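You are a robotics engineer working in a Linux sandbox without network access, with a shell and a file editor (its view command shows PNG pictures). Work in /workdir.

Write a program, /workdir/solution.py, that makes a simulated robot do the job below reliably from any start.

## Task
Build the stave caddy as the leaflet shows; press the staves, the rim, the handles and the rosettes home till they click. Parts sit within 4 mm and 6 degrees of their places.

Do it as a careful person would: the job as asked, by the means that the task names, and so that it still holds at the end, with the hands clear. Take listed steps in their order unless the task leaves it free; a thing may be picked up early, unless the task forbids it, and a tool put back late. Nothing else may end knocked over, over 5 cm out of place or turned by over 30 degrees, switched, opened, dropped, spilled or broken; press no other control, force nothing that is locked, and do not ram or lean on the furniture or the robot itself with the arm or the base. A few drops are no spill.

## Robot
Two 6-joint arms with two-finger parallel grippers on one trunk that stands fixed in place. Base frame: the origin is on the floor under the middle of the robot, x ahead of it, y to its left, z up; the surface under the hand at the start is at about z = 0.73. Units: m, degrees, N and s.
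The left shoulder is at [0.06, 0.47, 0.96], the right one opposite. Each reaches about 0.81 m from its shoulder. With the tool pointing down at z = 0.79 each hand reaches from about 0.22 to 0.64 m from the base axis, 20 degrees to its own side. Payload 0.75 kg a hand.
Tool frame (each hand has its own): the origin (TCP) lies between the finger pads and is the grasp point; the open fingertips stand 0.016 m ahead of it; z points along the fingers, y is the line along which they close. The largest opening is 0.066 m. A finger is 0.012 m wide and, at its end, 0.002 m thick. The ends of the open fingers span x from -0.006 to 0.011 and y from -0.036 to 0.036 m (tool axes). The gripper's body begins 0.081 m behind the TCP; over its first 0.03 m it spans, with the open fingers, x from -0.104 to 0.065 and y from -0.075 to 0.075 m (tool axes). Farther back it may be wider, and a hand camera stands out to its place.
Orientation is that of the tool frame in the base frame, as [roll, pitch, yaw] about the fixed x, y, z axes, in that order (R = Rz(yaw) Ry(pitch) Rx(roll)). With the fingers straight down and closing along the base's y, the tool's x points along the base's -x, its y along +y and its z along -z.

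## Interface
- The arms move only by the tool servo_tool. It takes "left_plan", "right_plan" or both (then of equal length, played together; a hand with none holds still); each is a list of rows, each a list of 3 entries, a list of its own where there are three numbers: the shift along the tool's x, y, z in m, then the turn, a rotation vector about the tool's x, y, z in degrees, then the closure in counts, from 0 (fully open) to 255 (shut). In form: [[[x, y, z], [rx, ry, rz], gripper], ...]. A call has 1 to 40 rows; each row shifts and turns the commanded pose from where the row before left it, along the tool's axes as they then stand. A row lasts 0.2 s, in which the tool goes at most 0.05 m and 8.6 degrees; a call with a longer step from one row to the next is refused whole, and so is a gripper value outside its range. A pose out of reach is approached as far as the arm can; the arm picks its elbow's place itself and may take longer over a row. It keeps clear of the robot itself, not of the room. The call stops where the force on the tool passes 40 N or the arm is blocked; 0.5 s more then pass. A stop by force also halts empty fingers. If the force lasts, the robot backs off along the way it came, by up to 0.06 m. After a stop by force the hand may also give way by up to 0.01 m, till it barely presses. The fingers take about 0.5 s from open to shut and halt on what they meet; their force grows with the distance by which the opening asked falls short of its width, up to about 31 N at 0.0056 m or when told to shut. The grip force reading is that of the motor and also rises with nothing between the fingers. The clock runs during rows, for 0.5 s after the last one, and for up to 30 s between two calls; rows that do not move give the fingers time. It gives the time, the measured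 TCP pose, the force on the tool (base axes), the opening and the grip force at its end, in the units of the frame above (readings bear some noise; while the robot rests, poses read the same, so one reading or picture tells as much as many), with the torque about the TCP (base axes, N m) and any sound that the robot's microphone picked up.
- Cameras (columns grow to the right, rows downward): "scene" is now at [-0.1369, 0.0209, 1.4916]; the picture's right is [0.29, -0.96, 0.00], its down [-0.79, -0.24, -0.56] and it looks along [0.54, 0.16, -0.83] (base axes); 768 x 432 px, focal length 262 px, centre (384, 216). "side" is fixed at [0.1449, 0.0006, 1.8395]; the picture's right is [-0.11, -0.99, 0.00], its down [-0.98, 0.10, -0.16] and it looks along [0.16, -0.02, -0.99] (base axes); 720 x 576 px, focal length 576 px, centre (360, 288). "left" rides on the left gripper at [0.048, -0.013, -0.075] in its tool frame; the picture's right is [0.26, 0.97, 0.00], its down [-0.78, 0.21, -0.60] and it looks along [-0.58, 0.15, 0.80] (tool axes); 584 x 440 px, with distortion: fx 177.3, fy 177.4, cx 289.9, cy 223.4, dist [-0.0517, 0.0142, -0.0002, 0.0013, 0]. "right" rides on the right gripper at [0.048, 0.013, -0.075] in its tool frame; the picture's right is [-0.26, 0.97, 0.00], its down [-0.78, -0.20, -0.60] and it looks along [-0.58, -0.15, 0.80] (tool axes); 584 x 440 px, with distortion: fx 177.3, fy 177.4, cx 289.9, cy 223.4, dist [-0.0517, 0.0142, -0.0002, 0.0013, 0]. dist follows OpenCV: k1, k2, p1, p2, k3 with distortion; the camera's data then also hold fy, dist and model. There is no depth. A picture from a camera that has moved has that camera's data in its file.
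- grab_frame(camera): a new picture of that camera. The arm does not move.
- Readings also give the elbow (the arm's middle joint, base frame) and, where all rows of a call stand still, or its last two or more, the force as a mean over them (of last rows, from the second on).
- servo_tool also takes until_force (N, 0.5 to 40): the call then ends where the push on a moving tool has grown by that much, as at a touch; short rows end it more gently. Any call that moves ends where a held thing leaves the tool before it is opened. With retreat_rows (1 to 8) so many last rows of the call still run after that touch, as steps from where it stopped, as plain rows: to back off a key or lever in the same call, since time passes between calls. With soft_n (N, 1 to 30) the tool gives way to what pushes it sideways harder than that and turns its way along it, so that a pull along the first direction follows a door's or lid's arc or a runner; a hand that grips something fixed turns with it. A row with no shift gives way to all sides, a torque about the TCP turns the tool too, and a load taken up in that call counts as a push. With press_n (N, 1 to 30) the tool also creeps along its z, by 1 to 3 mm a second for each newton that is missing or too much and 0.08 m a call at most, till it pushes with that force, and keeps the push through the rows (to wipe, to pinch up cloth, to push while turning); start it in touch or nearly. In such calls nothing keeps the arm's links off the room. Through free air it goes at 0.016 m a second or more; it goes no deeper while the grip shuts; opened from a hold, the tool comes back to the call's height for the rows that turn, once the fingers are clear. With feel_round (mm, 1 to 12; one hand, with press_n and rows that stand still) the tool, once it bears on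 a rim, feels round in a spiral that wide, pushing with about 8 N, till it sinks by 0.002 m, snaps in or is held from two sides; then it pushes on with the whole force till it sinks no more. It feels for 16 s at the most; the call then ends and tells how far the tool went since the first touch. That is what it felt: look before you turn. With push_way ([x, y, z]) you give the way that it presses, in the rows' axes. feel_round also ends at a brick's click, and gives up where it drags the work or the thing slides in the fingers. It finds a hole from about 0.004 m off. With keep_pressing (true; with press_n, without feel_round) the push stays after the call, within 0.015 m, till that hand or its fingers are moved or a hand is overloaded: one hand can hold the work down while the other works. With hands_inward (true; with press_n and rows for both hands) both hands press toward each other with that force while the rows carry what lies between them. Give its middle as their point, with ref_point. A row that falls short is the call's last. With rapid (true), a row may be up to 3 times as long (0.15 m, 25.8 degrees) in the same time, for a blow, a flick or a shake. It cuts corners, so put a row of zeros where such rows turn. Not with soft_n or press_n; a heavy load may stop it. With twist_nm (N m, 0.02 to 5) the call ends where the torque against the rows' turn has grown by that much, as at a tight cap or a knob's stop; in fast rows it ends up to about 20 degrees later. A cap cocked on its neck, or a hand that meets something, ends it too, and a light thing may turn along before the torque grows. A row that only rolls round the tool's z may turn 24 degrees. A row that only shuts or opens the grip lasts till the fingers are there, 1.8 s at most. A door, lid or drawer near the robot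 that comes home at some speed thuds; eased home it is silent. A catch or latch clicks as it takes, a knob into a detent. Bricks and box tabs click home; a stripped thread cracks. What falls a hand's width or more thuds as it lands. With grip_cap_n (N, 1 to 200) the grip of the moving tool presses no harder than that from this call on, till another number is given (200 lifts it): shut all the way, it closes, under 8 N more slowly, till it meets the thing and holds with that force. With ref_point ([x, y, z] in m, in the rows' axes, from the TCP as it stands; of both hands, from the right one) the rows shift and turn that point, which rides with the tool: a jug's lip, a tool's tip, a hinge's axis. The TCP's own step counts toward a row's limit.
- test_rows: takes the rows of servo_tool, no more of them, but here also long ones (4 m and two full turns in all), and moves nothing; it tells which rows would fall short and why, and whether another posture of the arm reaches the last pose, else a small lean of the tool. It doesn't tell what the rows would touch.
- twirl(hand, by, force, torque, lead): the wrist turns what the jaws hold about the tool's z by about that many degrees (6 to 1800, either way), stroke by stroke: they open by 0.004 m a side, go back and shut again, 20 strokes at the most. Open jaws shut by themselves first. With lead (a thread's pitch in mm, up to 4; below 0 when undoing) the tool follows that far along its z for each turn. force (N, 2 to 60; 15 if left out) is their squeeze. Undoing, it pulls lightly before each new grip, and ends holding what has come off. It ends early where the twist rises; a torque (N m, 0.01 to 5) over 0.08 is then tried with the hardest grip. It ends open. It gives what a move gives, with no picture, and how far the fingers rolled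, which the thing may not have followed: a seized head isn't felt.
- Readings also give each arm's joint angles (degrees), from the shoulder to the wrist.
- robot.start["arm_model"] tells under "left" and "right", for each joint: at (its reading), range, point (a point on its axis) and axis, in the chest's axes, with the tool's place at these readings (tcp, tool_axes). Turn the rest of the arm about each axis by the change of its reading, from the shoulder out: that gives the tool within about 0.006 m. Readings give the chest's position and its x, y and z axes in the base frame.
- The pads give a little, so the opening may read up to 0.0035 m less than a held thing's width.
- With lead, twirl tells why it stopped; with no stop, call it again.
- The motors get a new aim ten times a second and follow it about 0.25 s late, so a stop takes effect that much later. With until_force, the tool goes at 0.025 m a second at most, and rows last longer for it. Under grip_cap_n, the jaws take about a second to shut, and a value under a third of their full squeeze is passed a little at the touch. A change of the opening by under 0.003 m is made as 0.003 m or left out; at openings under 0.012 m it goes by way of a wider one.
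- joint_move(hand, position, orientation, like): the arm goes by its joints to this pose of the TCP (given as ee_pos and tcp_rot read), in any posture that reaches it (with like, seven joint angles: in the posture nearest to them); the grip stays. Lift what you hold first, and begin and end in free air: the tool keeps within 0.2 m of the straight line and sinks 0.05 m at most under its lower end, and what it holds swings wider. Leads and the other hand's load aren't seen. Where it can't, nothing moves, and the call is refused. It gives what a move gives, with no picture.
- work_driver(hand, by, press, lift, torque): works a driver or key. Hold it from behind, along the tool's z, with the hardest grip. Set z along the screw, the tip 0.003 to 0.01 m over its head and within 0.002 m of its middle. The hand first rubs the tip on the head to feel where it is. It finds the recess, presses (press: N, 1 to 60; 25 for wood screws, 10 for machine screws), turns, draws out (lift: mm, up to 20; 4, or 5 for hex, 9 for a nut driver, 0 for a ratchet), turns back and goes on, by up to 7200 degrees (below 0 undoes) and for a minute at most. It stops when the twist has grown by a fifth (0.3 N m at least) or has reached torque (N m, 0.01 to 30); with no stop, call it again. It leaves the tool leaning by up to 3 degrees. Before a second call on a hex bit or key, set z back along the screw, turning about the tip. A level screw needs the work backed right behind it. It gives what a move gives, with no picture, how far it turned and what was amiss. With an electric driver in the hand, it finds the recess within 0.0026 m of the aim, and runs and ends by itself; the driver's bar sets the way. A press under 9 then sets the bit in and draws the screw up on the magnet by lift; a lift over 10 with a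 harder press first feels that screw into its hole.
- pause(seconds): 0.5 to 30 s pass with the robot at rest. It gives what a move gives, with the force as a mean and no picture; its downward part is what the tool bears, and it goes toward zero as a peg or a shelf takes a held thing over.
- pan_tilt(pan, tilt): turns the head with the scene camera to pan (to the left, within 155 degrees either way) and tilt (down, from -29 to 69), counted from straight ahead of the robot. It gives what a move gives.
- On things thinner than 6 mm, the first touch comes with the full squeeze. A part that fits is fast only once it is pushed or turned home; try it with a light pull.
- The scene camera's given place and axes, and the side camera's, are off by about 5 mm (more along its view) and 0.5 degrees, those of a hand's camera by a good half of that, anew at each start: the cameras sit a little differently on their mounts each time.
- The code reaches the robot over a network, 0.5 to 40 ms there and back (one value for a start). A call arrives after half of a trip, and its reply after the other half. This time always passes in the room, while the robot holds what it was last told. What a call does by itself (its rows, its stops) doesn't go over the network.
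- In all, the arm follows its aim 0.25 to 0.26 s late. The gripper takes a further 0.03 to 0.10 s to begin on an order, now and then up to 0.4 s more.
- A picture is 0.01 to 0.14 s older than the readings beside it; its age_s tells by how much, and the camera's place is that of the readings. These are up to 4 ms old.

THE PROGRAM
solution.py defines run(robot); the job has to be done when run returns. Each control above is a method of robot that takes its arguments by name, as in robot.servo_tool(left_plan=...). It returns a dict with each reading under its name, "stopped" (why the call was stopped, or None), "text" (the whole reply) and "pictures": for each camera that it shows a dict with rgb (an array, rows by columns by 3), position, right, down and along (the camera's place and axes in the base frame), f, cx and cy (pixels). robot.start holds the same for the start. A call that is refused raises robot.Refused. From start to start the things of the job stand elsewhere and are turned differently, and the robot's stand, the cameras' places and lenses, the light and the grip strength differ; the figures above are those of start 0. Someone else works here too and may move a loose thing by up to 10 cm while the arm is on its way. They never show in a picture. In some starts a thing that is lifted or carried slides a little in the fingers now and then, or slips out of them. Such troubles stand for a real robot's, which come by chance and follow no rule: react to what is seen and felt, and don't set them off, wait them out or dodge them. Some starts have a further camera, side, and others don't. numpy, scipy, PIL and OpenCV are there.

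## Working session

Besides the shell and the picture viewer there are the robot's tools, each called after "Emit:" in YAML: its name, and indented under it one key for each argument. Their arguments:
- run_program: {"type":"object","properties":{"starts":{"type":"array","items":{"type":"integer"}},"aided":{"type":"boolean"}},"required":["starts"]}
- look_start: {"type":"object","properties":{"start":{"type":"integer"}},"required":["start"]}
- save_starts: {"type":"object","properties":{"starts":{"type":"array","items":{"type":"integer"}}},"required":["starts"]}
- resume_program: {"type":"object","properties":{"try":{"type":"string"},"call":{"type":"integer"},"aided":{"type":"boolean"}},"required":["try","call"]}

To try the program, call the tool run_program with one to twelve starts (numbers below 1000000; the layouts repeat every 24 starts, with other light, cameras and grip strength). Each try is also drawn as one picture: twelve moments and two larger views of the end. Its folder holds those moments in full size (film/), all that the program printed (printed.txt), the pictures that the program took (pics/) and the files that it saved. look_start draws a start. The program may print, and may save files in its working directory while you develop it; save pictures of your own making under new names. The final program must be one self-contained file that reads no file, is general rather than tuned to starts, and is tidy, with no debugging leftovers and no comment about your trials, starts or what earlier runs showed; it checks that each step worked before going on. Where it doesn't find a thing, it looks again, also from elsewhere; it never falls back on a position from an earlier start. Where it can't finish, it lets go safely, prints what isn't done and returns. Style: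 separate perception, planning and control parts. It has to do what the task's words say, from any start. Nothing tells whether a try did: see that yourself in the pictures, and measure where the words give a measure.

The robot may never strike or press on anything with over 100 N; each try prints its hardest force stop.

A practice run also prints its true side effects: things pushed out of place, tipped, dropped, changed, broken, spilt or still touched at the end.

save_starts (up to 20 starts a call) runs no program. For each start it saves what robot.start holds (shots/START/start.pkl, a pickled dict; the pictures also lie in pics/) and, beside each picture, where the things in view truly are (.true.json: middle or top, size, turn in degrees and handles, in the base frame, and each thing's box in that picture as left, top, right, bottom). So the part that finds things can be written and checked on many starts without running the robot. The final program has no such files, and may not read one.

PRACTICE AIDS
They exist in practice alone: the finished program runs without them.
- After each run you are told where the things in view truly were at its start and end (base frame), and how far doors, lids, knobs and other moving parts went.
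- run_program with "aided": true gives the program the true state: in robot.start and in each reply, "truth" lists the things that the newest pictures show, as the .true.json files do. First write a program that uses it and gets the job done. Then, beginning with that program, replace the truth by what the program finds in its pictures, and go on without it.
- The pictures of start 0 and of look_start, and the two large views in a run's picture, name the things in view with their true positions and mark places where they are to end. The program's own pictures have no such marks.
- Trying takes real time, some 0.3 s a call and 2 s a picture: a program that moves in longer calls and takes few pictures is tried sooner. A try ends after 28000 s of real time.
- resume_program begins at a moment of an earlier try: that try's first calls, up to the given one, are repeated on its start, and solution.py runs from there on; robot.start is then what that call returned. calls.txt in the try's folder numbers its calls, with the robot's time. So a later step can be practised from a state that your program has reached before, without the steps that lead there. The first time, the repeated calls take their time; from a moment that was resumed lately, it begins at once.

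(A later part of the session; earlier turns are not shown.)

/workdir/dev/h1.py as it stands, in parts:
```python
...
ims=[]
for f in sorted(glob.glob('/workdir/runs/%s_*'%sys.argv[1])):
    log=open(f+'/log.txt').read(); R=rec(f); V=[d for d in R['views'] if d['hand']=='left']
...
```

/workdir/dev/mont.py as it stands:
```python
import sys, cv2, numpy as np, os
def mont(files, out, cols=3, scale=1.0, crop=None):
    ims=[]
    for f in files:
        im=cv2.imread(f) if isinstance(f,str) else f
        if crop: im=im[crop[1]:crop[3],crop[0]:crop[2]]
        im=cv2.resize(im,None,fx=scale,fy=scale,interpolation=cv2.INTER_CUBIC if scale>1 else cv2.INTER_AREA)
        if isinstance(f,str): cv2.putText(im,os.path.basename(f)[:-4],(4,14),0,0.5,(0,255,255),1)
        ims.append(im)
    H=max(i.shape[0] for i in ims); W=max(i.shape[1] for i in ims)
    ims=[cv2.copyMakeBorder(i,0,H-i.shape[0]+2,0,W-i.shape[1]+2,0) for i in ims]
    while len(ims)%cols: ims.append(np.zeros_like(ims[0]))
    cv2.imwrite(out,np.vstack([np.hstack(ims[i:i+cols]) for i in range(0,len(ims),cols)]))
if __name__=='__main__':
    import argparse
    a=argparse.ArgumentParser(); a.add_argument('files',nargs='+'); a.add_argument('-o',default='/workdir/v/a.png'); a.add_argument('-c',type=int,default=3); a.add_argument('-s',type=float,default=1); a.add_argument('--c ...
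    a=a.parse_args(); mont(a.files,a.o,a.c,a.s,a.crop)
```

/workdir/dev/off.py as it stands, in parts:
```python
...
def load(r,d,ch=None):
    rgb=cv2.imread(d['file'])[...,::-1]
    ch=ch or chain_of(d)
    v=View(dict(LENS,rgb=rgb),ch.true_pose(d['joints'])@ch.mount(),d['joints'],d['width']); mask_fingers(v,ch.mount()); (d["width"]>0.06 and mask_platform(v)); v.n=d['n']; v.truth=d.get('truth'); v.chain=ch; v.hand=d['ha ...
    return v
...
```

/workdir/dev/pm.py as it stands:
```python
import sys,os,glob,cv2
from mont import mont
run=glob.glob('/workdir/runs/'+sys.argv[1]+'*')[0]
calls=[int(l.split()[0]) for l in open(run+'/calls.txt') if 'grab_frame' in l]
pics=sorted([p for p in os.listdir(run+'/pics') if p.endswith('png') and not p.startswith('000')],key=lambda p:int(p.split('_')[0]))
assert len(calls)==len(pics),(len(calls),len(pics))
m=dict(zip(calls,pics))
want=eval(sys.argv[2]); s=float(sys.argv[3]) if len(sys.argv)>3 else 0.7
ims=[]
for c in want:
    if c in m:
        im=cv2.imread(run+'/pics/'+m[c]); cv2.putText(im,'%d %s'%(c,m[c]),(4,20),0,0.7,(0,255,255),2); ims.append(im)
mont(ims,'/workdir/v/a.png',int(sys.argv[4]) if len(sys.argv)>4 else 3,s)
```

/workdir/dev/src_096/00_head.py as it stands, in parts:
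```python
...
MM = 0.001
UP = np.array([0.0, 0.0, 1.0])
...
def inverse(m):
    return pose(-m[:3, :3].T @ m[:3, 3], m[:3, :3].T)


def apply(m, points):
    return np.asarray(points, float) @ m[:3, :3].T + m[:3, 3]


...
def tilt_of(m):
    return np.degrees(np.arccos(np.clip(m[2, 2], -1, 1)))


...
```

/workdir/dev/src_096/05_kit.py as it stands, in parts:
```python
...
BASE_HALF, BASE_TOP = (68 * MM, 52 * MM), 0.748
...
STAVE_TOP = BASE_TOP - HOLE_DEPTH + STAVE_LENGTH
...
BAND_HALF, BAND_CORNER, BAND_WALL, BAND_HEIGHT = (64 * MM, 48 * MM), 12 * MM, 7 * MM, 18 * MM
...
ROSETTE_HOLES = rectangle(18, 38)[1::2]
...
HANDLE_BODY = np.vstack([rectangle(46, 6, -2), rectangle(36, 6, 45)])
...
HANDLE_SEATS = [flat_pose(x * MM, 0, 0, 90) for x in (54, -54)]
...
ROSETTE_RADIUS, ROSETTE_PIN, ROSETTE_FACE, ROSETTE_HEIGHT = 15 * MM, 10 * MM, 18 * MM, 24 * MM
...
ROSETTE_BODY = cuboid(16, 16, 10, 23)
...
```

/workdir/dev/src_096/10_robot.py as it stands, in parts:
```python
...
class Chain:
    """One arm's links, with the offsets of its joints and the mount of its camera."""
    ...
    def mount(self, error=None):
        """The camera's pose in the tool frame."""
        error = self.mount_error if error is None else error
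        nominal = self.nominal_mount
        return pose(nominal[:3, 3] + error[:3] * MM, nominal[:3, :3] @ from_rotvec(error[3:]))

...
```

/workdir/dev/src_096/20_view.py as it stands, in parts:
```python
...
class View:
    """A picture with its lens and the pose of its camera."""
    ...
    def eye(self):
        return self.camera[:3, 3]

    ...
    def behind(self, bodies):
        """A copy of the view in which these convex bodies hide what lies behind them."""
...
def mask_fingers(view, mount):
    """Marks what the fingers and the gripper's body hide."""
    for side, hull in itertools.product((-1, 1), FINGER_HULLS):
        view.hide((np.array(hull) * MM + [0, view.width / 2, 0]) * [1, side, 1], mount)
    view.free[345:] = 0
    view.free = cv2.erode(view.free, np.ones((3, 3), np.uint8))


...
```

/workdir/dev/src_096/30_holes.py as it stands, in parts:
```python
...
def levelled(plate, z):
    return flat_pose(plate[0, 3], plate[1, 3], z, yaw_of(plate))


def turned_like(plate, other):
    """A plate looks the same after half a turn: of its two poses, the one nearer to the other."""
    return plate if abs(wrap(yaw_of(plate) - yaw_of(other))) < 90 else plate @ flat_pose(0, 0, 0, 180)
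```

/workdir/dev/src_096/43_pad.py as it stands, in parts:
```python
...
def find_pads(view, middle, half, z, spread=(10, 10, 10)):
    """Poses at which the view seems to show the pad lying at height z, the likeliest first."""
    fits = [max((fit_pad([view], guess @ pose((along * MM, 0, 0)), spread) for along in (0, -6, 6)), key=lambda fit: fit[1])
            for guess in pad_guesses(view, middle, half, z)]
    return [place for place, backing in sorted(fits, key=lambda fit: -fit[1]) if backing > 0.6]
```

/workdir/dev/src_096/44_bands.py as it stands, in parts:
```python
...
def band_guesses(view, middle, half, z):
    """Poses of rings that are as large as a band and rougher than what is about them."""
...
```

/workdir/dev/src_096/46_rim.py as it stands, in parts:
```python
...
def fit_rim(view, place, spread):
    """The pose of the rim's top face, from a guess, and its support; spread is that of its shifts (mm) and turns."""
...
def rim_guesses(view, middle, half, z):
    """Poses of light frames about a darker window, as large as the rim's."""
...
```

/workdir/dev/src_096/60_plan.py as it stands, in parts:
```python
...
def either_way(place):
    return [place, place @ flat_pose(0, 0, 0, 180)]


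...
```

View /workdir/v/a.png

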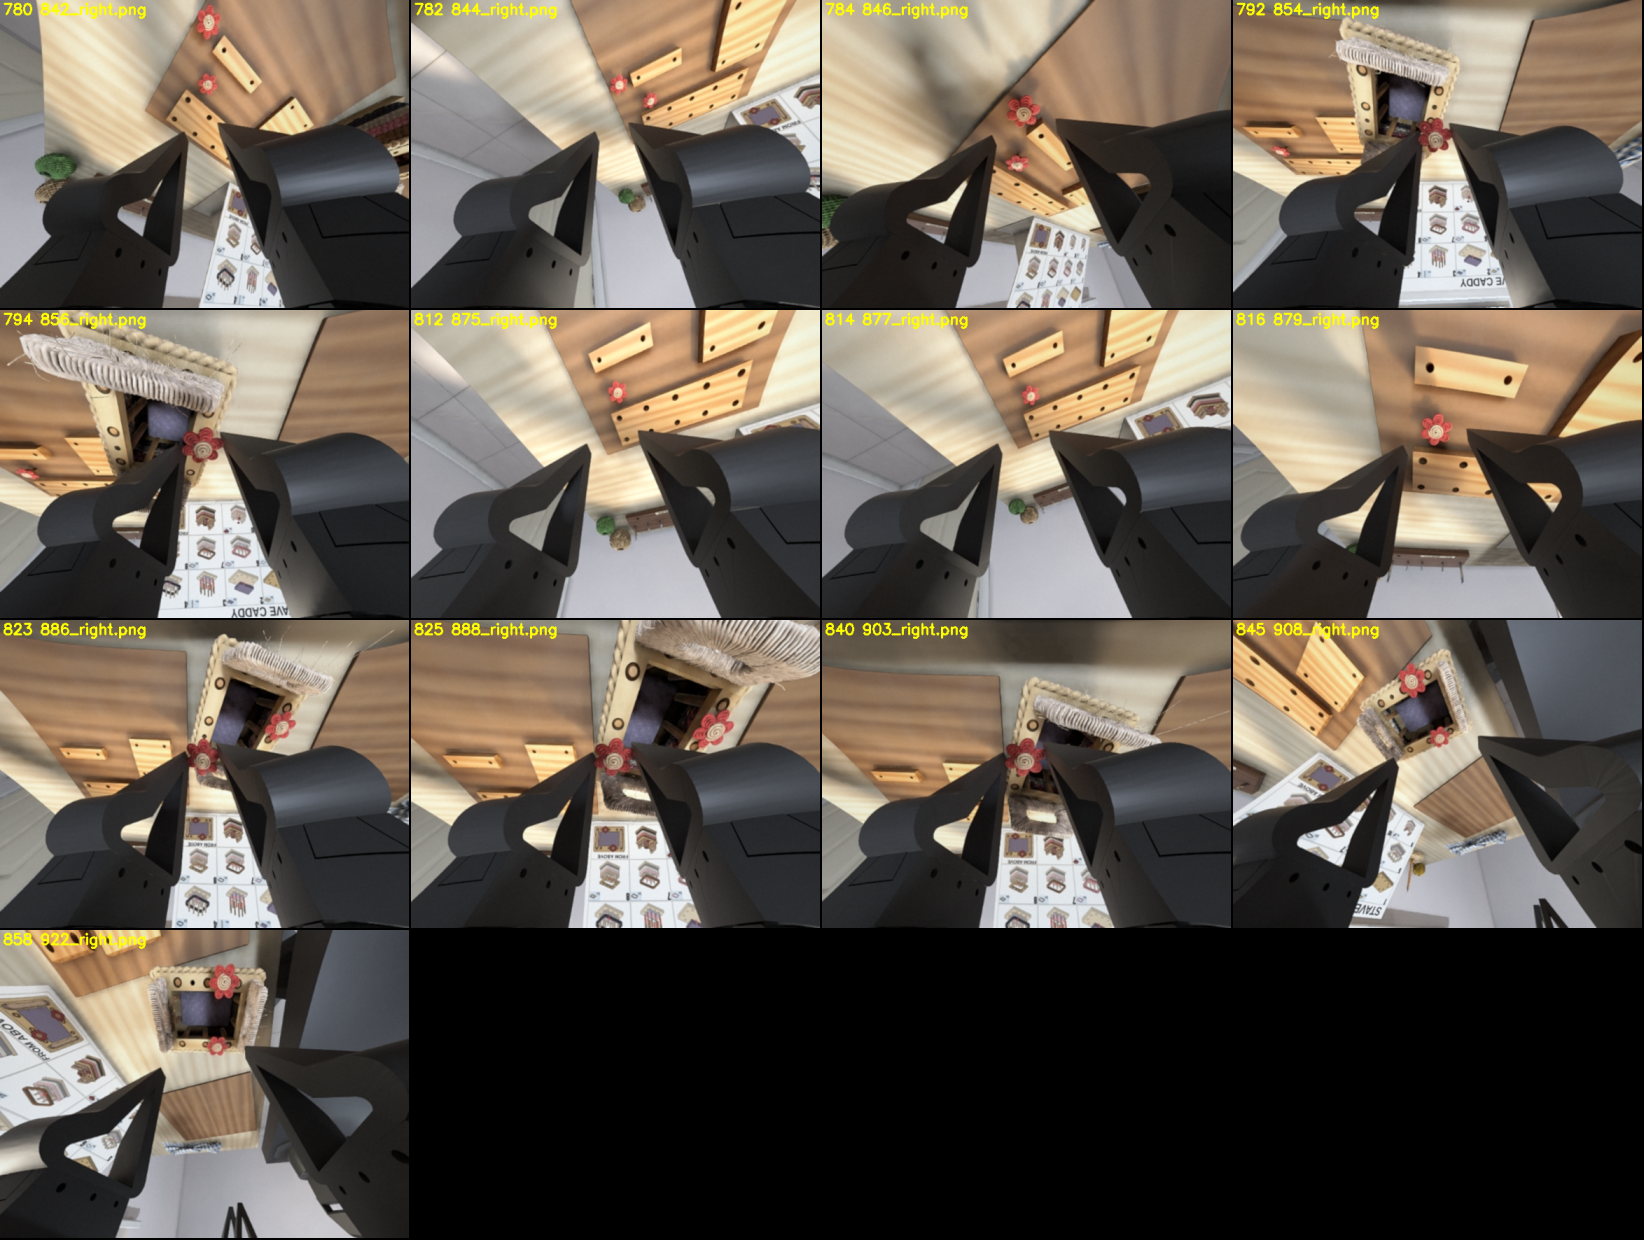

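```bash
cd /workdir/dev; python pm.py 097_start315 "[823,825,840,845,858,868]" 1.0 3; P=../runs/097_start315/pics; for n in 886 888 903 908 922; do cat $P/${n}_right.json | cut -c1-160; echo; done; cat src/70_job.py
```

```text
{"position": [0.272, -0.0358, 0.9855], "right": [-0.0581, 0.998, -0.0242], "down": [0.8242, 0.0616, 0.5629], "along": [0.5633, 0.0128, -0.8261], "f": 177.3, "cx

{"position": [0.2765, -0.0347, 0.9468], "right": [-0.0458, 0.999, -0.0062], "down": [0.8184, 0.0411, 0.5731], "along": [0.5727, 0.0212, -0.8195], "f": 177.3, "c

{"position": [0.2409, -0.0276, 0.9489], "right": [-0.045, 0.9988, -0.0222], "down": [0.8222, 0.0497, 0.5671], "along": [0.5675, 0.0072, -0.8233], "f": 177.3, "c

{"position": [0.2704, -0.0075, 1.0312], "right": [-0.7974, 0.6034, 0.0074], "down": [0.5006, 0.6546, 0.5665], "along": [0.337, 0.4554, -0.824], "f": 177.3, "cx"

{"position": [0.3106, -0.0315, 1.0274], "right": [-0.9822, 0.1878, 0.0106], "down": [0.1532, 0.766, 0.6244], "along": [0.1092, 0.6148, -0.7811], "f": 177.3, "cx



# ======================================================================================
# The job: what is known of the table, and finding things on it
# ======================================================================================

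# Distance, turn, lean and side lean of the views in which an arm learns its offsets.
LEARNING_VIEWS = [(0.22, 0, 0, 0), (0.21, -45, 10, 0), (0.21, 0, 10, -22), (0.21, 45, 10, 0), (0.21, 0, 10, 22),
                  (0.24, 0, 35, 0), (0.28, 20, 0, 0)]
ALL_ROUND = [(0, 0, 0), (-20, 8, -24), (20, 8, 24), (0, 30, 0)]
PLATE_HEIGHTS = {"base": BASE_TOP, "rim": TRAY + RIM_THICKNESS}
MIDDLE_SPOTS = [(x - shift, y - shift) for shift in (0, 0.06) for y in (0.0, 0.12, -0.12) for x in (0.44, 0.32, 0.55)]
LEFT_SPOTS = [(0.43, 0.28), (0.33, 0.22), (0.53, 0.2), (0.56, 0.38), (0.33, 0.4), (0.25, 0.28), (0.45, 0.48), (0.62, 0.28)]
RIGHT_SPOTS = [(0.33, -0.22), (0.25, -0.25), (0.43, -0.25), (0.33, -0.4), (0.45, -0.42), (0.23, -0.42), (0.33, -0.1),
               (0.55, -0.3), (0.55, -0.48), (0.33, -0.58)]


class Scout:
    """Looks for the parts with the hands' cameras and remembers where they are."""

    def __init__(self, robot):
        self.left, self.right = Arm(robot, "left"), Arm(robot, "right")
        self.records, self.outlines, self.table_views = [], {}, []
        self.places, self.rosettes, self.mistaken = {}, [], []
        self.looks, self.layers, self.rimmed, self.handles = 0, 0, False, []
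        self.floor, self.on_rim, self.caught, self.offered = SAFE_HEIGHT, [], None, False
        self.standing = np.zeros(len(STAVE_HOLES), bool)
        self.racked = np.ones(len(RACK_PLACES), bool)

    def home(self, arm):
        return pose((0.33, -0.36 * arm.chain.side, 1.0), hand_down(20 * arm.chain.side))

    def park(self, arm):
        if gap(arm.target, self.home(arm))[0] > 0.02:
            arm.travel(self.home(arm), 0.94)

    def look_at(self, arm, target, *how):
        """Pictures the target; None if the arm cannot get such a view."""
        floor = self.crossing(arm)
        tool = viewpoint(arm.chain, np.asarray(target, float), *how, floor=floor)
        if tool is None:
            return None
        arm.travel(tool, floor)
        return arm.past_load(arm.look())

    def crossing(self, arm):
        """The height at which a hand, with what it holds, clears all that is on the table."""
        return max(self.floor, self.floor - FINGERTIP - 5 * MM + arm.overhang())

    def sweep(self, arm, spots):
        """Overviews of these spots of the table, one after the other."""
        for (x, y), turn in zip(spots, itertools.cycle((0, -30, 25))):
            view = self.look_at(arm, (x, y, TRAY), 0.3, turn)
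            if view is not None:
                yield view, (x, y)

    def near(self, arm, place, spots):
        """Views of a place: two close ones, then overviews about it and of other spots."""
        for _ in range(2):
            self.looks += 1
            turn = (0, 30, -30)[self.looks % 3]
            view = self.look_at(arm, place - (0, 0.12 * arm.chain.side * (arm.overhang() > 0.04), 0), 0.22, turn)
            if view is not None:
                yield view, place[:2]
        around = [place[:2] + shift for shift in ((0, 0), (0.08, 0), (0, 0.1), (0, -0.1))]
        yield from self.sweep(arm, around + spots)

    def learn(self, arm, name, spots, views):
        """Finds a plate and pictures it from several sides, for the arm's calibration."""
        z, taken, sightings = PLATE_HEIGHTS[name], [], []

        def study(view):
            found = sight_plates(view, z).get(name)
            taken.append(view)
            sightings.extend([found] if found else [])
            return found

        for overview, _ in self.sweep(arm, spots):
            glimpse = study(overview) or sight_plates(overview, z, least=5).get(name)
            for how in views if glimpse else []:
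                view = self.look_at(arm, glimpse.plate[:3, 3], *how)
                glimpse = view and study(view) or glimpse
            if len(sightings) > len(views) / 2:
                break
        if not sightings:
            raise Trouble("the %s is not to be seen" % name)
        self.records += [(arm.chain, name, z, sighting) for sighting in sightings]
        if arm.chain not in self.outlines:
            arm.gains = colour_gains(sightings)
            note("gains", arm.gains)
            arm.chain.mount_error, self.outlines[arm.chain] = sight_fingers(arm.chain, taken)
        plates = calibrate(self.records, self.outlines)
        for (_, kind, height, _), plate in zip(self.records, plates):
            self.places[kind] = levelled(plate, height)
        self.table_views += [(arm.chain, view) for view in taken]
        for chain, view in self.table_views:
            view.camera = chain.true_pose(view.joints) @ chain.mount()

    def get_ready(self):
        """Calibrates both arms on the base and the rim, and finds the stave rack."""
        for arm in (self.left, self.right):
            arm.jump(self.home(arm))
        self.learn(self.left, "base", MIDDLE_SPOTS, LEARNING_VIEWS)
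        self.park(self.left)
        self.learn(self.right, "base", [self.places["base"][:2, 3]] + MIDDLE_SPOTS, LEARNING_VIEWS)
        self.learn(self.right, "rim", RIGHT_SPOTS, LEARNING_VIEWS[:4])
        self.seek_rack()
        for _, view in self.table_views[-4:]:
            self.note_rosettes(view)

    def seek_rack(self):
        """Finds the stave rack, starting behind the rim."""
        for spot in [self.places["rim"][:2, 3] + (0.2, -0.07), (0.5, -0.3), (0.6, -0.3), (0.5, -0.4), (0.5, -0.2)]:
            views = [self.look_at(self.right, (*spot, 0.78), 0.24, turn, 15) for turn in (-25, 25)]
            views = [view for view in views if view is not None]
            if views:
                rack, scores = find_rack(views, spot)
                note("rack", rack[:2, 3], scores)
                if np.median(scores) > 0.15:
                    self.places["rack"] = rack
                    self.note_rosettes(views[0])
                    return
        raise Trouble("the staves are not to be seen")

    def note_rosettes(self, view, middle=None):
        """Notes the rosettes that a view shows about a point or the right tray, and returns them."""
        view = view.behind([apply(self.places["base"], CADDY_BODY)] * self.rimmed)
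        seen = find_rosettes(view, apply(self.places["rack"], TRAY_MIDDLE) if middle is None else middle, 0.26, TRAY)
        self.rosettes = seen + [old for old in self.rosettes if all(apart(old, new) > 0.02 for new in seen)]
        return seen

    def layer_height(self, more=0):
        return BASE_TOP + (self.layers + more) * BAND_HEIGHT

    def rim_seat(self, above=0.0):
        return levelled(self.places["base"], STAVE_TOP + above)

    def off_base(self, points):
        """How far the nearest of these points lies beside the base; negative over it."""
        return Block(self.places["base"], BASE_HALF, 1).distance(points).min()

    def caddy_guesses(self, view):
        """Poses at which the view may show the base, beginning with the known one."""
        known = self.places["base"]
        yield known
        if self.rimmed:
            yield from rim_guesses(view, known[:2, 3], 0.22, STAVE_TOP)
        yield from find_pads(view, known[:2, 3], 0.2, BASE_TOP)
        if self.layers:
            yield from band_guesses(view, known[:2, 3], 0.25, self.layer_height(-1))
        sighting = sight_plates(view, BASE_TOP).get("base")
        if sighting:
            yield sighting.plate

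    def spot_caddy(self, view):
        """Notes the base's pose if the view shows it; returns whether it does."""
        known, fits = self.places["base"], []
        for guess in self.caddy_guesses(view):
            guess = turned_like(levelled(guess, BASE_TOP), known)
            if self.rimmed:
                rim = levelled(guess, STAVE_TOP)
                hidden = view.behind([apply(rim, body) for body in self.on_rim])
                fits.append(fit_rim(hidden, rim, (5, 5, 1.5, 0.3, 0.3, 3)))
            else:
                fits.append(fit_caddy(view, guess, self.standing, self.layers)[:2])
            if fits[-1][1] > 0.72:
                break
        place, backing = max(fits, key=lambda fit: fit[1])
        note("caddy", (place - known)[:3, 3] / MM, wrap(yaw_of(place) - yaw_of(known)), [f[1] for f in fits])
        if backing > 0.53:
            self.places["base"] = levelled(place, BASE_TOP)
        return backing > 0.53

    def seek_caddy(self, arm):
        """Finds the base where it was, or else near by; returns the view that shows it."""
        middle = self.places["base"][:3, 3] + 0.06 * self.rimmed * UP
        for view, _ in self.near(arm, middle, MIDDLE_SPOTS):
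            if self.spot_caddy(view):
                return view
        raise Trouble("the base is not to be seen")

    def seek_pad(self):
        """Finds the pad in two views that agree, and notes the rosettes that they show."""
        arm = self.right
        start = self.places["pad"] if "pad" in self.places else self.places["rack"] @ flat_pose(-0.2, -0.09, 0, 0)
        for view, spot in self.near(arm, start[:3, 3], RIGHT_SPOTS + MIDDLE_SPOTS):
            for pad in find_pads(view, spot, 0.25, TRAY, ANY_LEVEL):
                second = self.look_at(arm, pad[:3, 3], 0.19, -25)
                for again in find_pads(second, pad[:2, 3], 0.1, pad[2, 3], ANY_LEVEL) if second else []:
                    if apart(again, pad) < 0.012:
                        self.places["pad"] = fit_pad([view, second], again, ANY_LEVEL)[0]
                        self.note_rosettes(view)
                        return self.places["pad"]
        raise Trouble("the pad is not to be seen")

    def past_staves(self, view):
        """The view without what the standing staves hide."""
        return view.behind([apply(self.places["base"], STAVE_CORE + hole - HOLE_DEPTH * UP) for hole in STAVE_HOLES[self.standing]])

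    def past_upright(self, view):
        """The view without what the standing and the racked staves hide."""
        return self.past_staves(view).behind([apply(self.places["rack"], STAVE_CORE + foot) for foot in RACK_PLACES[self.racked]])

    def all_round(self, arm, target, distance):
        """Views of a target from several sides, for finding a fallen stave."""
        arm.closure = 0
        views = (self.look_at(arm, target, distance, *how) for how in ALL_ROUND)
        return [self.past_upright(view) for view in views if view is not None]

    def seek_stave(self):
        """Finds a fallen stave, along the way from the rack to the base and then all about.

        What looks like one is looked at closely; if nothing is clear, the likeliest is taken.
        """
        base, rack, checked = self.places["base"][:2, 3], self.places["rack"][:2, 3], []
        spots = [self.places["stave"][:2, 3]] if "stave" in self.places else []
        between = (base + rack) / 2
        spots += [base, between, between - (0.15, 0), rack, base + (0, 0.12), base + (0.15, 0), rack - (0.2, 0.05), rack + (0.12, 0)]
        for spot in spots:
            views = self.all_round(self.right, (*spot, TRAY), 0.26)
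            fits = [fit_lying_stave(views[k:] + views[:k], guess) for k in range(len(views))
                    for guess in lying_guesses(views[k], spot, 0.18)]
            for stave, likeness in sorted(fits, key=lambda fit: -fit[1]):
                others = self.mistaken + [fit[0] for fit in checked]
                if likeness > 0.17 and all(apart(stave, other) > 0.015 for other in others):
                    close = self.all_round(self.right, stave[:3, 3], 0.17)
                    checked.append(fit_lying_stave(close + views * (len(close) < 3), stave, range(-8, 9, 4)))
                    note("lying?", stave[:3, 3] / MM, likeness, checked[-1][0][:3, 3] / MM, yaw_of(checked[-1][0]), tilt_of(checked[-1][0]), checked[-1][1], len(close))
                    if checked[-1][1] > 0.27:
                        return checked[-1][0]
        stave, likeness = max(checked, key=lambda fit: fit[1], default=(None, 0))
        if likeness < 0.2:
            self.mistaken, self.racked[self.slot] = [], True
            raise Trouble("the stave that has left the rack is not to be seen")
        return stave

    def sight_laid_pad(self, arm):
        """The pose of the pad on or near the base; None if it is not there."""
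        arm.closure = 0
        view, base = self.past_staves(self.seek_caddy(arm)), self.places["base"]
        fits = [fit_pad([view], guess, (5, 5, 5)) for guess in [base] + pad_guesses(view, base[:2, 3], 0.15, BASE_TOP)]
        pad, backing = max(fits, key=lambda fit: fit[1])
        note("pad on base", apply(inverse(base), pad[:3, 3]) / MM, wrap(yaw_of(pad) - yaw_of(base), 180), [f[1] for f in fits])
        return turned_like(pad, base) if backing > 0.45 else None

    def seek_band(self, colour):
        """Finds a band in two views that agree, and notes the other bands that they show."""
        arm = self.left
        start = self.places[colour][:3, 3] if colour in self.places else np.array([*LEFT_SPOTS[0], TRAY])
        for view, spot in self.near(arm, start, LEFT_SPOTS + MIDDLE_SPOTS):
            band = self.note_bands(view, spot).get(colour)
            second = None if band is None else self.look_at(arm, band[:3, 3], 0.22, -25)
            again = second and self.note_bands(second, band[:2, 3]).get(colour)
            if again is not None and gap(turned_like(again, band), band)[0] < 0.012:
                self.places[colour] = fit_band([view, second], again)[0]
                return self.places[colour]
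        raise Trouble("the %s band is not to be seen" % colour)

    def note_bands(self, view, middle):
        """Notes the loose bands that a view shows, and returns them by colour."""
        found = {colour: place for colour, place in find_bands(view, middle, 0.28, TRAY).items()
                 if gap(place, self.places["base"])[0] > 0.08}
        self.places.update(found)
        return found

    def seek_rim(self):
        base = self.places["base"]
        for view, _ in self.near(self.right, self.places["rim"][:3, 3], [base[:2, 3]] + RIGHT_SPOTS + MIDDLE_SPOTS):
            rim = find_rim(view, base)
            if rim is not None:
                self.places["rim"] = levelled(rim, rim[2, 3]) if tilt_of(rim) < 4 else rim
                return self.places["rim"]
        raise Trouble("the rim is not to be seen")

    def seek_handle(self):
        """Finds a handle in its rack."""
        slots = [self.places["rack"] @ slot for slot in HANDLE_SLOTS]
        for view, _ in self.near(self.right, (self.places["rack"] @ HANDLE_RACK)[:3, 3], []):
            self.note_rosettes(view)
            for slot in slots:
                note("handle?", handle_shows(view, slot))
                if handle_shows(view, slot) > 0.5:
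                    return slot
        raise Trouble("no handle is to be seen")

    def seek_rosette(self):
        """Finds a loose rosette in two views that agree."""
        arm = self.right
        start = self.rosettes[0][:3, 3] if self.rosettes else apply(self.places["rack"], TRAY_MIDDLE)
        for view, spot in self.near(arm, start, RIGHT_SPOTS + MIDDLE_SPOTS):
            for rosette in self.note_rosettes(view, spot):
                second = self.look_at(arm, rosette[:3, 3], 0.2, -30, 15)
                for again in find_rosettes(second, rosette[:2, 3], 0.04, TRAY) if second else []:
                    place, likeness = max((fit_rosette([view, second], shifted(again, lower * UP), 6) for lower in (0, TABLE - TRAY)),
                                          key=lambda fit: fit[1])
                    note("rosette", place[:3, 3] / MM, tilt_of(place), yaw_of(place), likeness)
                    if likeness > 0.36 and footing(place) < TRAY + 0.025:
                        self.rosettes = [other for other in self.rosettes if apart(other, place) > 0.025]
                        return place
        raise Trouble("no rosette is to be seen")

    def band_blocks(self):
        """The bands that wait for their turn."""
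        return [Block(self.places[colour], np.add(BAND_HALF, BAND_WALL / 2), TRAY + BAND_HEIGHT, BAND_CORNER, BAND_WALL)
                for colour in BANDS[self.layers + 1:] if colour in self.places]

    def tray_blocks(self, without=None):
        """What stands on the right tray, but for the stave in one slot."""
        rack = self.places["rack"]
        blocks = [Block(rack, (0.035, 0.112), TRAY + RACK_HEIGHT), Block(rack @ ROSETTE_RACK, (0.012, 0.045), TRAY + 0.014),
                  Block(rack @ HANDLE_RACK, HANDLE_RACK_HALF, TRAY + 0.013)]
        blocks += [Block(rack @ slot, (0.046, 0.007), TRAY + 0.055) for slot in HANDLE_SLOTS if len(self.handles) < 2]
        blocks += [post(apply(rack, RACK_PLACES[slot]), STAVE_RADIUS, TRAY + STAVE_LENGTH)
                   for slot in np.flatnonzero(self.racked) if slot != without]
        return blocks + [post(rosette[:3, 3], ROSETTE_RADIUS, footing(rosette) + HEART_TOP) for rosette in self.rosettes]

    def low_blocks(self):
        """All that is known to stand about while the staves are set."""
        base, rim = self.places["base"], self.places["rim"]
        return self.tray_blocks() + self.stave_blocks() + [Block(rim, BASE_HALF, rim[2, 3]), Block(base, BASE_HALF, BASE_TOP),
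                                                           Block(base, PAD_HALF, BASE_TOP + PAD_THICKNESS)]

    def rack_berth(self):
        """The room that a hand which leans far has to leave the racked staves."""
        return [post(foot, 0.016, TRAY + STAVE_LENGTH + 0.005) for foot in apply(self.places["rack"], RACK_PLACES[self.racked])]

    def spare_spots(self):
        """Spots of the right tray that are free once the pad and the rim have left it."""
        return apply(self.places["rack"], [(-0.21, y, 0) for y in (-0.08, -0.02, 0.04)])

    def caddy_blocks(self):
        """The caddy with its bands and its bare staves, or with its rim and its handles."""
        rim = self.rim_seat()
        if not self.rimmed:
            return self.stave_blocks() + [Block(rim, BASE_HALF, self.layer_height(), BAND_CORNER, BAND_WALL)]
        return [Block(rim, (0.072, 0.056), STAVE_TOP - 0.008)] + [Block(rim @ seat, (0.04, 0.005), STAVE_TOP + HANDLE_TOP)
                                                                  for seat in self.handles]

    def stave_blocks(self):
        return [post(hole, STAVE_RADIUS, STAVE_TOP) for hole in apply(self.places["base"], STAVE_HOLES[self.standing])]
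```

View /workdir/v/a.png

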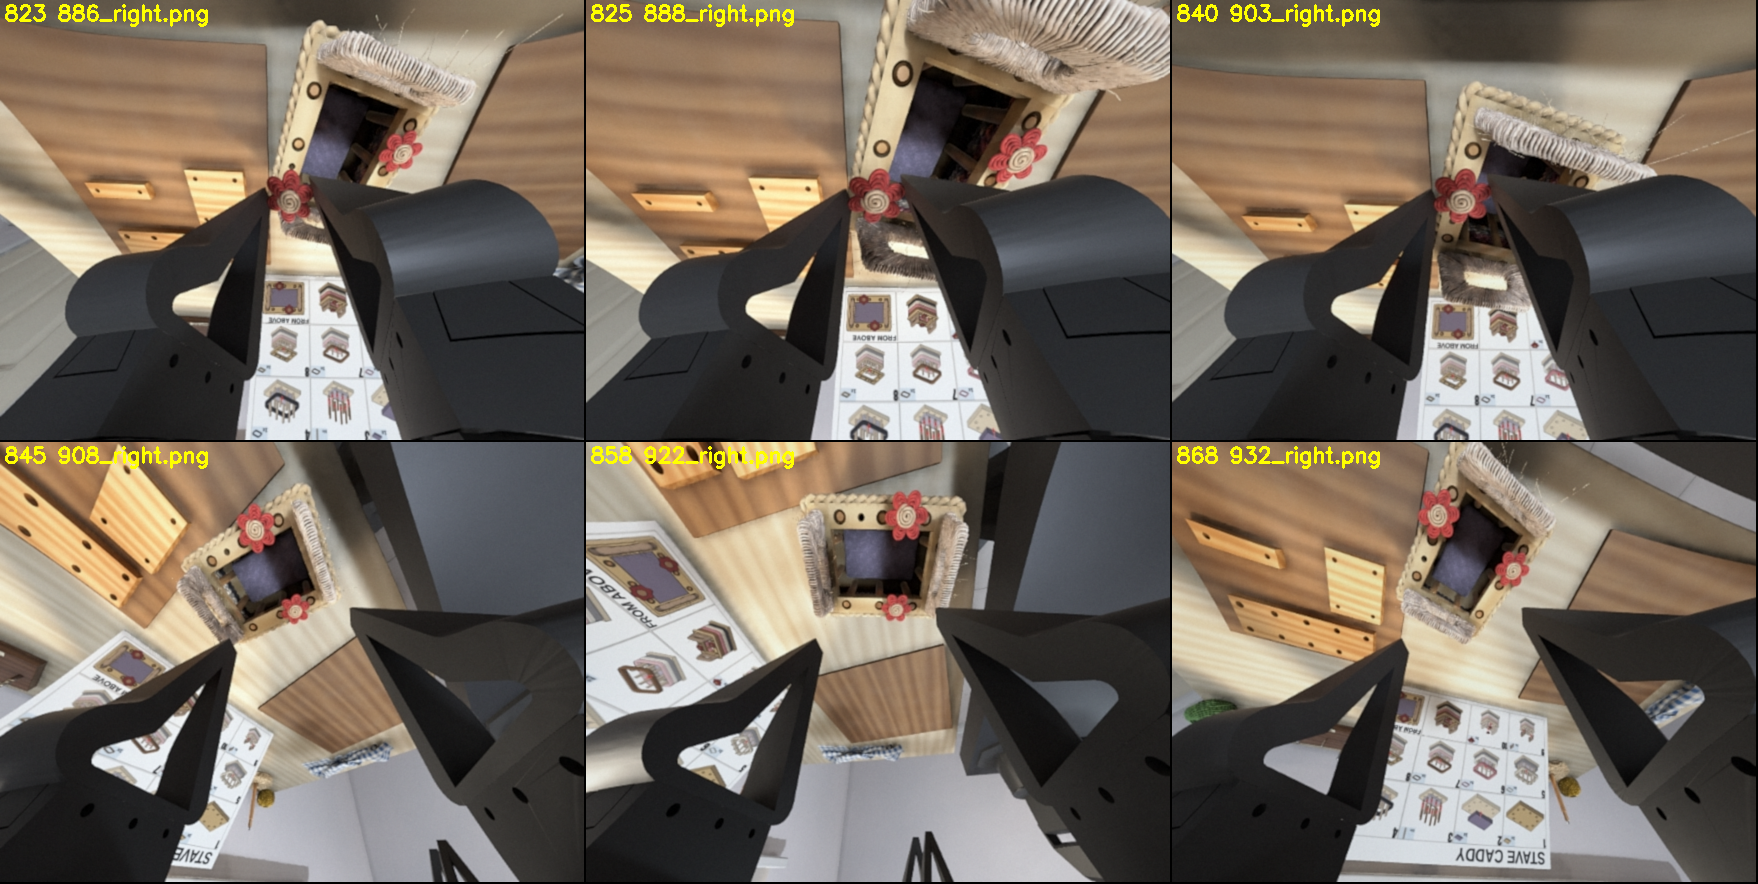

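```bash
cd /workdir/dev; cat off.py | head -60; grep -n "^def fit_rim" -A32 src/*.py | cut -d- -f3- | cut -c1-150; grep -n "^def rim_guesses" -A14 src/*.py | cut -d- -f3-; grep -n "^class View" -A30 src/*.py | cut -d- -f3-
```

```text
from lib import *
import pickle,json,glob,os,time
np.set_printoptions(suppress=True,linewidth=220,precision=2)
def rundir(r): return r if os.path.isdir(r) else sorted(glob.glob(f'/workdir/runs/{r}*'))[0]
import functools
@functools.lru_cache(64)
def rec(r):
    R=pickle.load(open(rundir(r)+'/rec.pkl','rb'))
    for h in ('left','right'):
        fs=sorted((f for f in glob.glob(f'{rundir(r)}/pics/*_{h}.png') if not os.path.basename(f).startswith('000')),key=lambda f:int(os.path.basename(f).split('_')[0]))
        vs=[d for d in R['views'] if d['hand']==h]
        for d,f in zip(vs[::-1],fs[::-1]): d['file']=f
    return R
LENS=dict(f=177.3,fy=177.4,cx=289.9,cy=223.4,dist=[-0.0517,0.0142,-0.0002,0.0013,0])
import geo
_p=geo.start(0)['pictures']['right']; LENS={k:_p[k] for k in LENS}
def chain_of(d):
    ch=Chain(d['hand']); ch.offsets=d['offsets']; ch.mount_error=d['mount']; return ch
def load(r,d,ch=None):
    rgb=cv2.imread(d['file'])[...,::-1]
    ch=ch or chain_of(d)
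    v=View(dict(LENS,rgb=rgb),ch.true_pose(d['joints'])@ch.mount(),d['joints'],d['width']); mask_fingers(v,ch.mount()); (d["width"]>0.06 and mask_platform(v)); v.n=d['n']; v.truth=d.get('truth'); v.chain=ch; v.hand=d['hand']
    return v
def getview(r,n,ch=None): return load(r,[d for d in rec(r)['views'] if d['n']==n][0],ch)
def bgr(v): return np.ascontiguousarray(np.clip(v.rgb if hasattr(v,'rgb') else v,0,255).astype(np.uint8)[...,::-1])
def draw(v,pts=(),scale=2,colour=(0,255,0),im=None,r=1):
    if im is None: im=cv2.resize(bgr(v),None,fx=scale,fy=scale,interpolation=cv2.INTER_CUBIC)
    for u in v.project(np.asarray(pts).reshape(-1,3)) if len(pts) else []:
        if np.abs(u).max()<2000: cv2.circle(im,tuple(int(round(c*16)) for c in (u+0.5)*scale-0.5),r*16,colour,-1,cv2.LINE_AA,4)
    return im
def ortho(v,frame,hx,hy,res=0.25e-3):
    xs=np.arange(-hx,hx,res)+res/2; ys=np.arange(-hy,hy,res)+res/2
    P=np.stack(np.broadcast_arrays(xs[None,:],-ys[:,None],0.),-1)
    u=v.project(apply(frame,P)).astype(np.float32)
    return cv2.remap(bgr(v),u,None,cv2.INTER_CUBIC)
from mont import mont
def things(name,truth): return [t for t in truth or [] if name in t['name']]
import lib as _lib
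class _U(pickle.Unpickler):
    def persistent_load(self,i): return None
    def find_class(self,m,n): return getattr(_lib,n) if hasattr(_lib,n) and isinstance(getattr(_lib,n),type) and not m.startswith(('numpy','scipy')) else super().find_class(m,n)
def ck(r,n): return _U(open(rundir(r)+'/ck_%d.pkl'%n,'rb')).load()
src/46_rim.py:28:def fit_rim(view, place, spread):
    """The pose of the rim's top face, from a guess, and its support; spread is that of its shifts (mm) and turns."""
    trials = np.array(list(itertools.product(range(-8, 9, 2), range(-8, 9, 2), [0], [0], [0], range(-6, 7, 2))), float)
    scores = np.tanh(4 * rim_contrast(view, np.array([nudged(place, trial) for trial in trials]))).mean(1)
    change, marks = fit_outline([view], lambda c, eye: rim_outline(nudged(place, c)), spread, trials[scores.argmax()])
    place = nudged(place, change)
    return place, support(marks * (rim_contrast(view, place[None]) > 0.06), 0.15)


def rim_guesses(view, middle, half, z):
    """Poses of light frames about a darker window, as large as the rim's."""
    chart = Chart(middle, half, z, 2 * MM)
    shown = view.shows(chart.points)
    if not shown.any():
        return []
    layer = np.log(chart.of(view)[..., 0] + 25)
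    layer = shown * (layer - np.median(layer[shown]))

    def paint(x, y):
        beyond = box_distance(x, y, *RIM_WINDOW)
        bars, window = (beyond > MM) & (beyond < 18 * MM), (beyond < -MM) & (beyond > -14 * MM)
        return bars / bars.sum() - window / window.sum()

    return [flat_pose(x, y, z, yaw) for x, y, yaw, _ in chart.matches(layer, paint, 0.08, np.arange(0, 180, 4), 3, 0.04)]


def find_rim(view, base):
    """The pose of the loose rim's face: on the table, on a rack, on the staves or leaning against the bands; None if unseen."""
    grounds = [pose(z * UP) for z in (TRAY + RIM_THICKNESS, 0.79, STAVE_TOP + RIM_THICKNESS)]
    grounds += [base @ flat_pose(0, 0, 0.03, way) @ pose((0.1, 0, 0), spin(1, 55)) for way in range(0, 360, 30)]
    for ground in grounds:
        sighting = sight_plates(view.within(ground), 0, least=8, tilt=40).get("rim")
        if sighting:
src/46_rim.py:37:def rim_guesses(view, middle, half, z):
    """Poses of light frames about a darker window, as large as the rim's."""
    chart = Chart(middle, half, z, 2 * MM)
    shown = view.shows(chart.points)
    if not shown.any():
        return []
    layer = np.log(chart.of(view)[..., 0] + 25)
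    layer = shown * (layer - np.median(layer[shown]))

    def paint(x, y):
        beyond = box_distance(x, y, *RIM_WINDOW)
        bars, window = (beyond > MM) & (beyond < 18 * MM), (beyond < -MM) & (beyond > -14 * MM)
        return bars / bars.sum() - window / window.sum()

    return [flat_pose(x, y, z, yaw) for x, y, yaw, _ in chart.matches(layer, paint, 0.08, np.arange(0, 180, 4), 3, 0.04)]
src/20_view.py:6:class View:
    """A picture with its lens and the pose of its camera."""

    def __init__(self, picture, camera=None, joints=None, width=None):
        self.rgb = np.asarray(picture["rgb"], np.float32)
        self.focal = np.array([picture["f"], picture.get("fy", picture["f"])], float)
        self.centre = np.array([picture["cx"], picture["cy"]], float)
        self.dist = np.array(picture.get("dist", np.zeros(5)), float)
        if camera is None:
            axes = np.column_stack([picture["right"], picture["down"], picture["along"]])
            camera = pose(picture["position"], Rotation.from_matrix(axes).as_matrix())
        self.camera, self.joints, self.width = camera, joints, width
        self.free = np.ones(self.rgb.shape[:2], np.float32)
        self.cache = {}

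    @property
    def eye(self):
        return self.camera[:3, 3]

    def project(self, points, camera=None):
        camera = self.camera if camera is None else camera
        p = (np.asarray(points) - camera[:3, 3]) @ camera[:3, :3]
        depth = np.maximum(p[..., 2], 1e-4)
        x, y = p[..., 0] / depth, p[..., 1] / depth
        k1, k2, p1, p2, _ = self.dist
        r2 = np.minimum(x * x + y * y, 6.0)
        k = 1 + k1 * r2 + k2 * r2 * r2
        u = x * k + 2 * p1 * x * y + p2 * (r2 + 2 * x * x)
        v = y * k + p1 * (r2 + 2 * y * y) + 2 * p2 * x * y
        return np.stack([u, v], -1) * self.focal + self.centre
```

```bash
cd /workdir/dev; cat > /tmp/ends.py <<'E'
import sys,glob,cv2,json,numpy as np
sys.path.insert(0,'/workdir/dev')
from mont import mont
ims=[]
for r in sorted(glob.glob('/workdir/runs/%s_*'%sys.argv[1])):
    f=sorted(glob.glob(r+'/film/*.png'))[-1]; im=cv2.imread(f)
    c=json.load(open(r+'/pics/000_scene.json'))
    d=np.array([0.32,-0.01,0.81])-c['position']; z=d@c['along']
    s=im.shape[1]/(2*c['cx'])
    u=int(s*(c['cx']+c['f']*(d@c['right'])/z)); v=int(s*(c['cy']+c['f']*(d@c['down'])/z)); h=int(48*s)
    cr=cv2.resize(im[v-h:v+h,u-h:u+h],(300,300),interpolation=cv2.INTER_CUBIC)
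    cv2.putText(cr,r[-3:],(4,20),0,0.7,(255,0,0),2); ims.append(cr)
mont(ims,'/workdir/v/a.png',6,1)
E
python /tmp/ends.py 097
```

```text
(no output)
```

View /workdir/v/a.png

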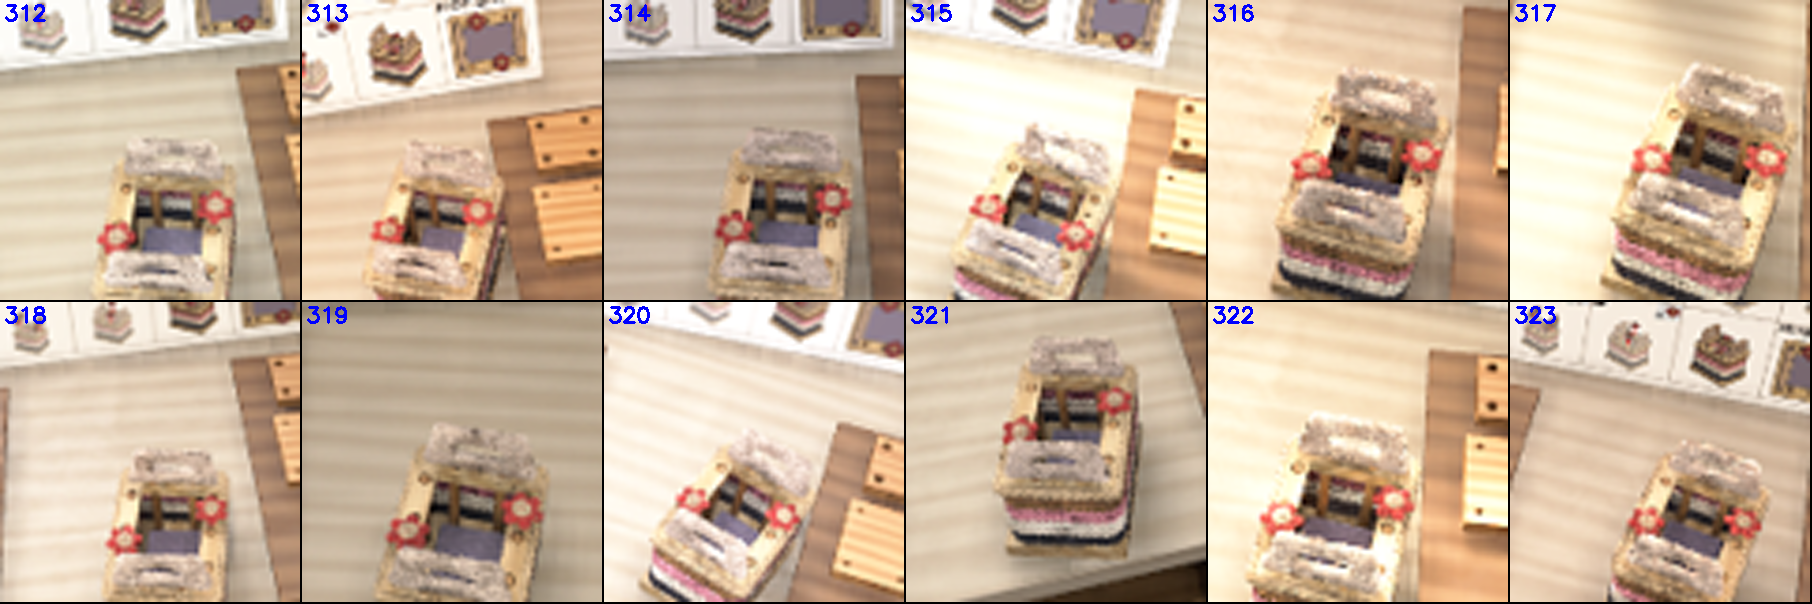

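```bash
cd /workdir/dev; cat > /tmp/al.py <<'E'
from off import *
P='/workdir/runs/097_start315/pics/'
def get(n,corr=np.eye(4)):
    c=json.load(open(P+'%d_right.json'%n)); c['rgb']=cv2.imread(P+'%d_right.png'%n)[...,::-1]
    v=View(c,width=0.022); v.camera=corr@v.camera; mask_fingers(v,Chain('right').mount()); return v
v=get(886)
best=max((fit_rim(v,g,(10,10,10,4,4,4)) for z in (0.82,0.83,0.84,0.85) for g in rim_guesses(v,(0.31,0.01),0.1,z)),key=lambda f:f[1])
best=fit_rim(v,best[0],(10,10,10,4,4,4))
print(best[0][:3,3],tilt_of(best[0]),best[1])
known=levelled(best[0],STAVE_TOP); corr=known@inverse(best[0])
for way in either_way(known):
  on=[apply(s,HANDLE_BODY) for s in HANDLE_SEATS]+[ROSETTE_BODY+ROSETTE_HOLES[0]-ROSETTE_PIN*UP]
  if apply(way,ROSETTE_HOLES[0])[1]<known[1,3]: continue
  for n in (886,888,903):
    v=get(n,corr); cv2.circle(v.free,(290,197),32,0,-1)
    for g in [way]+rim_guesses(v,known[:2,3],0.22,STAVE_TOP)+find_pads(v,known[:2,3],0.2,BASE_TOP)+band_guesses(v,known[:2,3],0.25,BASE_TOP+3*BAND_HEIGHT):
        rim=turned_like(levelled(g,STAVE_TOP),way)
        p,b=fit_rim(v.behind([apply(rim,x) for x in on]),rim,(5,5,1.5,.3,.3,3))
        print(n,(p-way)[:3,3]/MM,round(b,2))
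E
./py /tmp/al.py; grep -h " caddy " ../runs/09[0-6]*/log.txt | head -3; grep -n "^def support" -A8 src/*.py | cut -d- -f3-; sed -n 1,27p src/46_rim.py
```

```text
[0.31 0.01 0.84] 0.7450633573450638 0.4785648692737926
886 [ 0.36 -0.07 -0.54] 0.85
886 [ 0.24 -0.14 -0.04] 0.83
886 [-36.89   6.71   3.28] 0.27
886 [-15.84  37.93  -1.04] 0.19
886 [-32. 170.   0.] 0.0
888 [ 2.69  0.38 -1.28] 0.66
888 [ 2.66  0.44 -1.39] 0.72
888 [-32.78  10.04   1.05] 0.23
888 [-7.   34.98  0.52] 0.13
903 [ 1.95  1.11 -0.55] 0.8
903 [ 2.21  1.05 -0.71] 0.63
903 [-71.67  -2.65   0.2 ] 0.16
903 [ 62.95 -23.15  -0.92] 0.18
[308] caddy [ 0.16 -0.34 -0.  ] 0.078 [0.93]
[327] caddy [-0.17  0.25 -0.  ] -0.089 [0.96]
[329] caddy [ 0.23 -0.17 -0.  ] -0.028 [0.97]
src/40_edges.py:147:def support(marks, least=0.3):
    """The share of an outline's visible points that edges bear out; less if too few are visible."""
    return np.nansum(marks) / max(np.isfinite(marks).sum(), least * np.size(marks))


def circles(centres, radius, count=10):
    """Points and tangents of level circles."""
    angles = 2 * np.pi * np.arange(count) / count
    out = np.column_stack([np.cos(angles), np.sin(angles), np.zeros(count)])


def rim_edges():
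    """Points and tangents of the holes and the window in the rim's top face."""
    window, normals = box_sides(*RIM_WINDOW, 3 * MM, 14)
    parts = [circles(STAVE_HOLES, 5.1 * MM, 12), circles(RIM_HOLES[10:], 2.8 * MM, 10), (window, np.cross(UP, normals))]
    return [np.vstack(column) for column in zip(*parts)]


RIM_EDGES = rim_edges()


def rim_outline(place, eye=None):
    return apply(place, RIM_EDGES[0]), RIM_EDGES[1] @ place[:3, :3].T


def rim_contrast(view, places):
    """For each pose and each point of the rim's outline, how much lighter the face is than the opening."""
    if "light" not in view.cache:
        view.cache["light"] = np.log(view.rgb.mean(2) + 25)
    points, tangents = RIM_EDGES
    sides = points + np.multiply.outer([1.2 * MM, -1.2 * MM], np.cross(tangents, UP))
    pixels = view.project(sides[:, None] @ np.swapaxes(places[:, :3, :3], 1, 2) + places[:, None, :3, 3])
    face, opening = view.read(pixels, view.cache["light"])
    return (face - opening) * (view.read(pixels[0], view.free) > 0.99)
```

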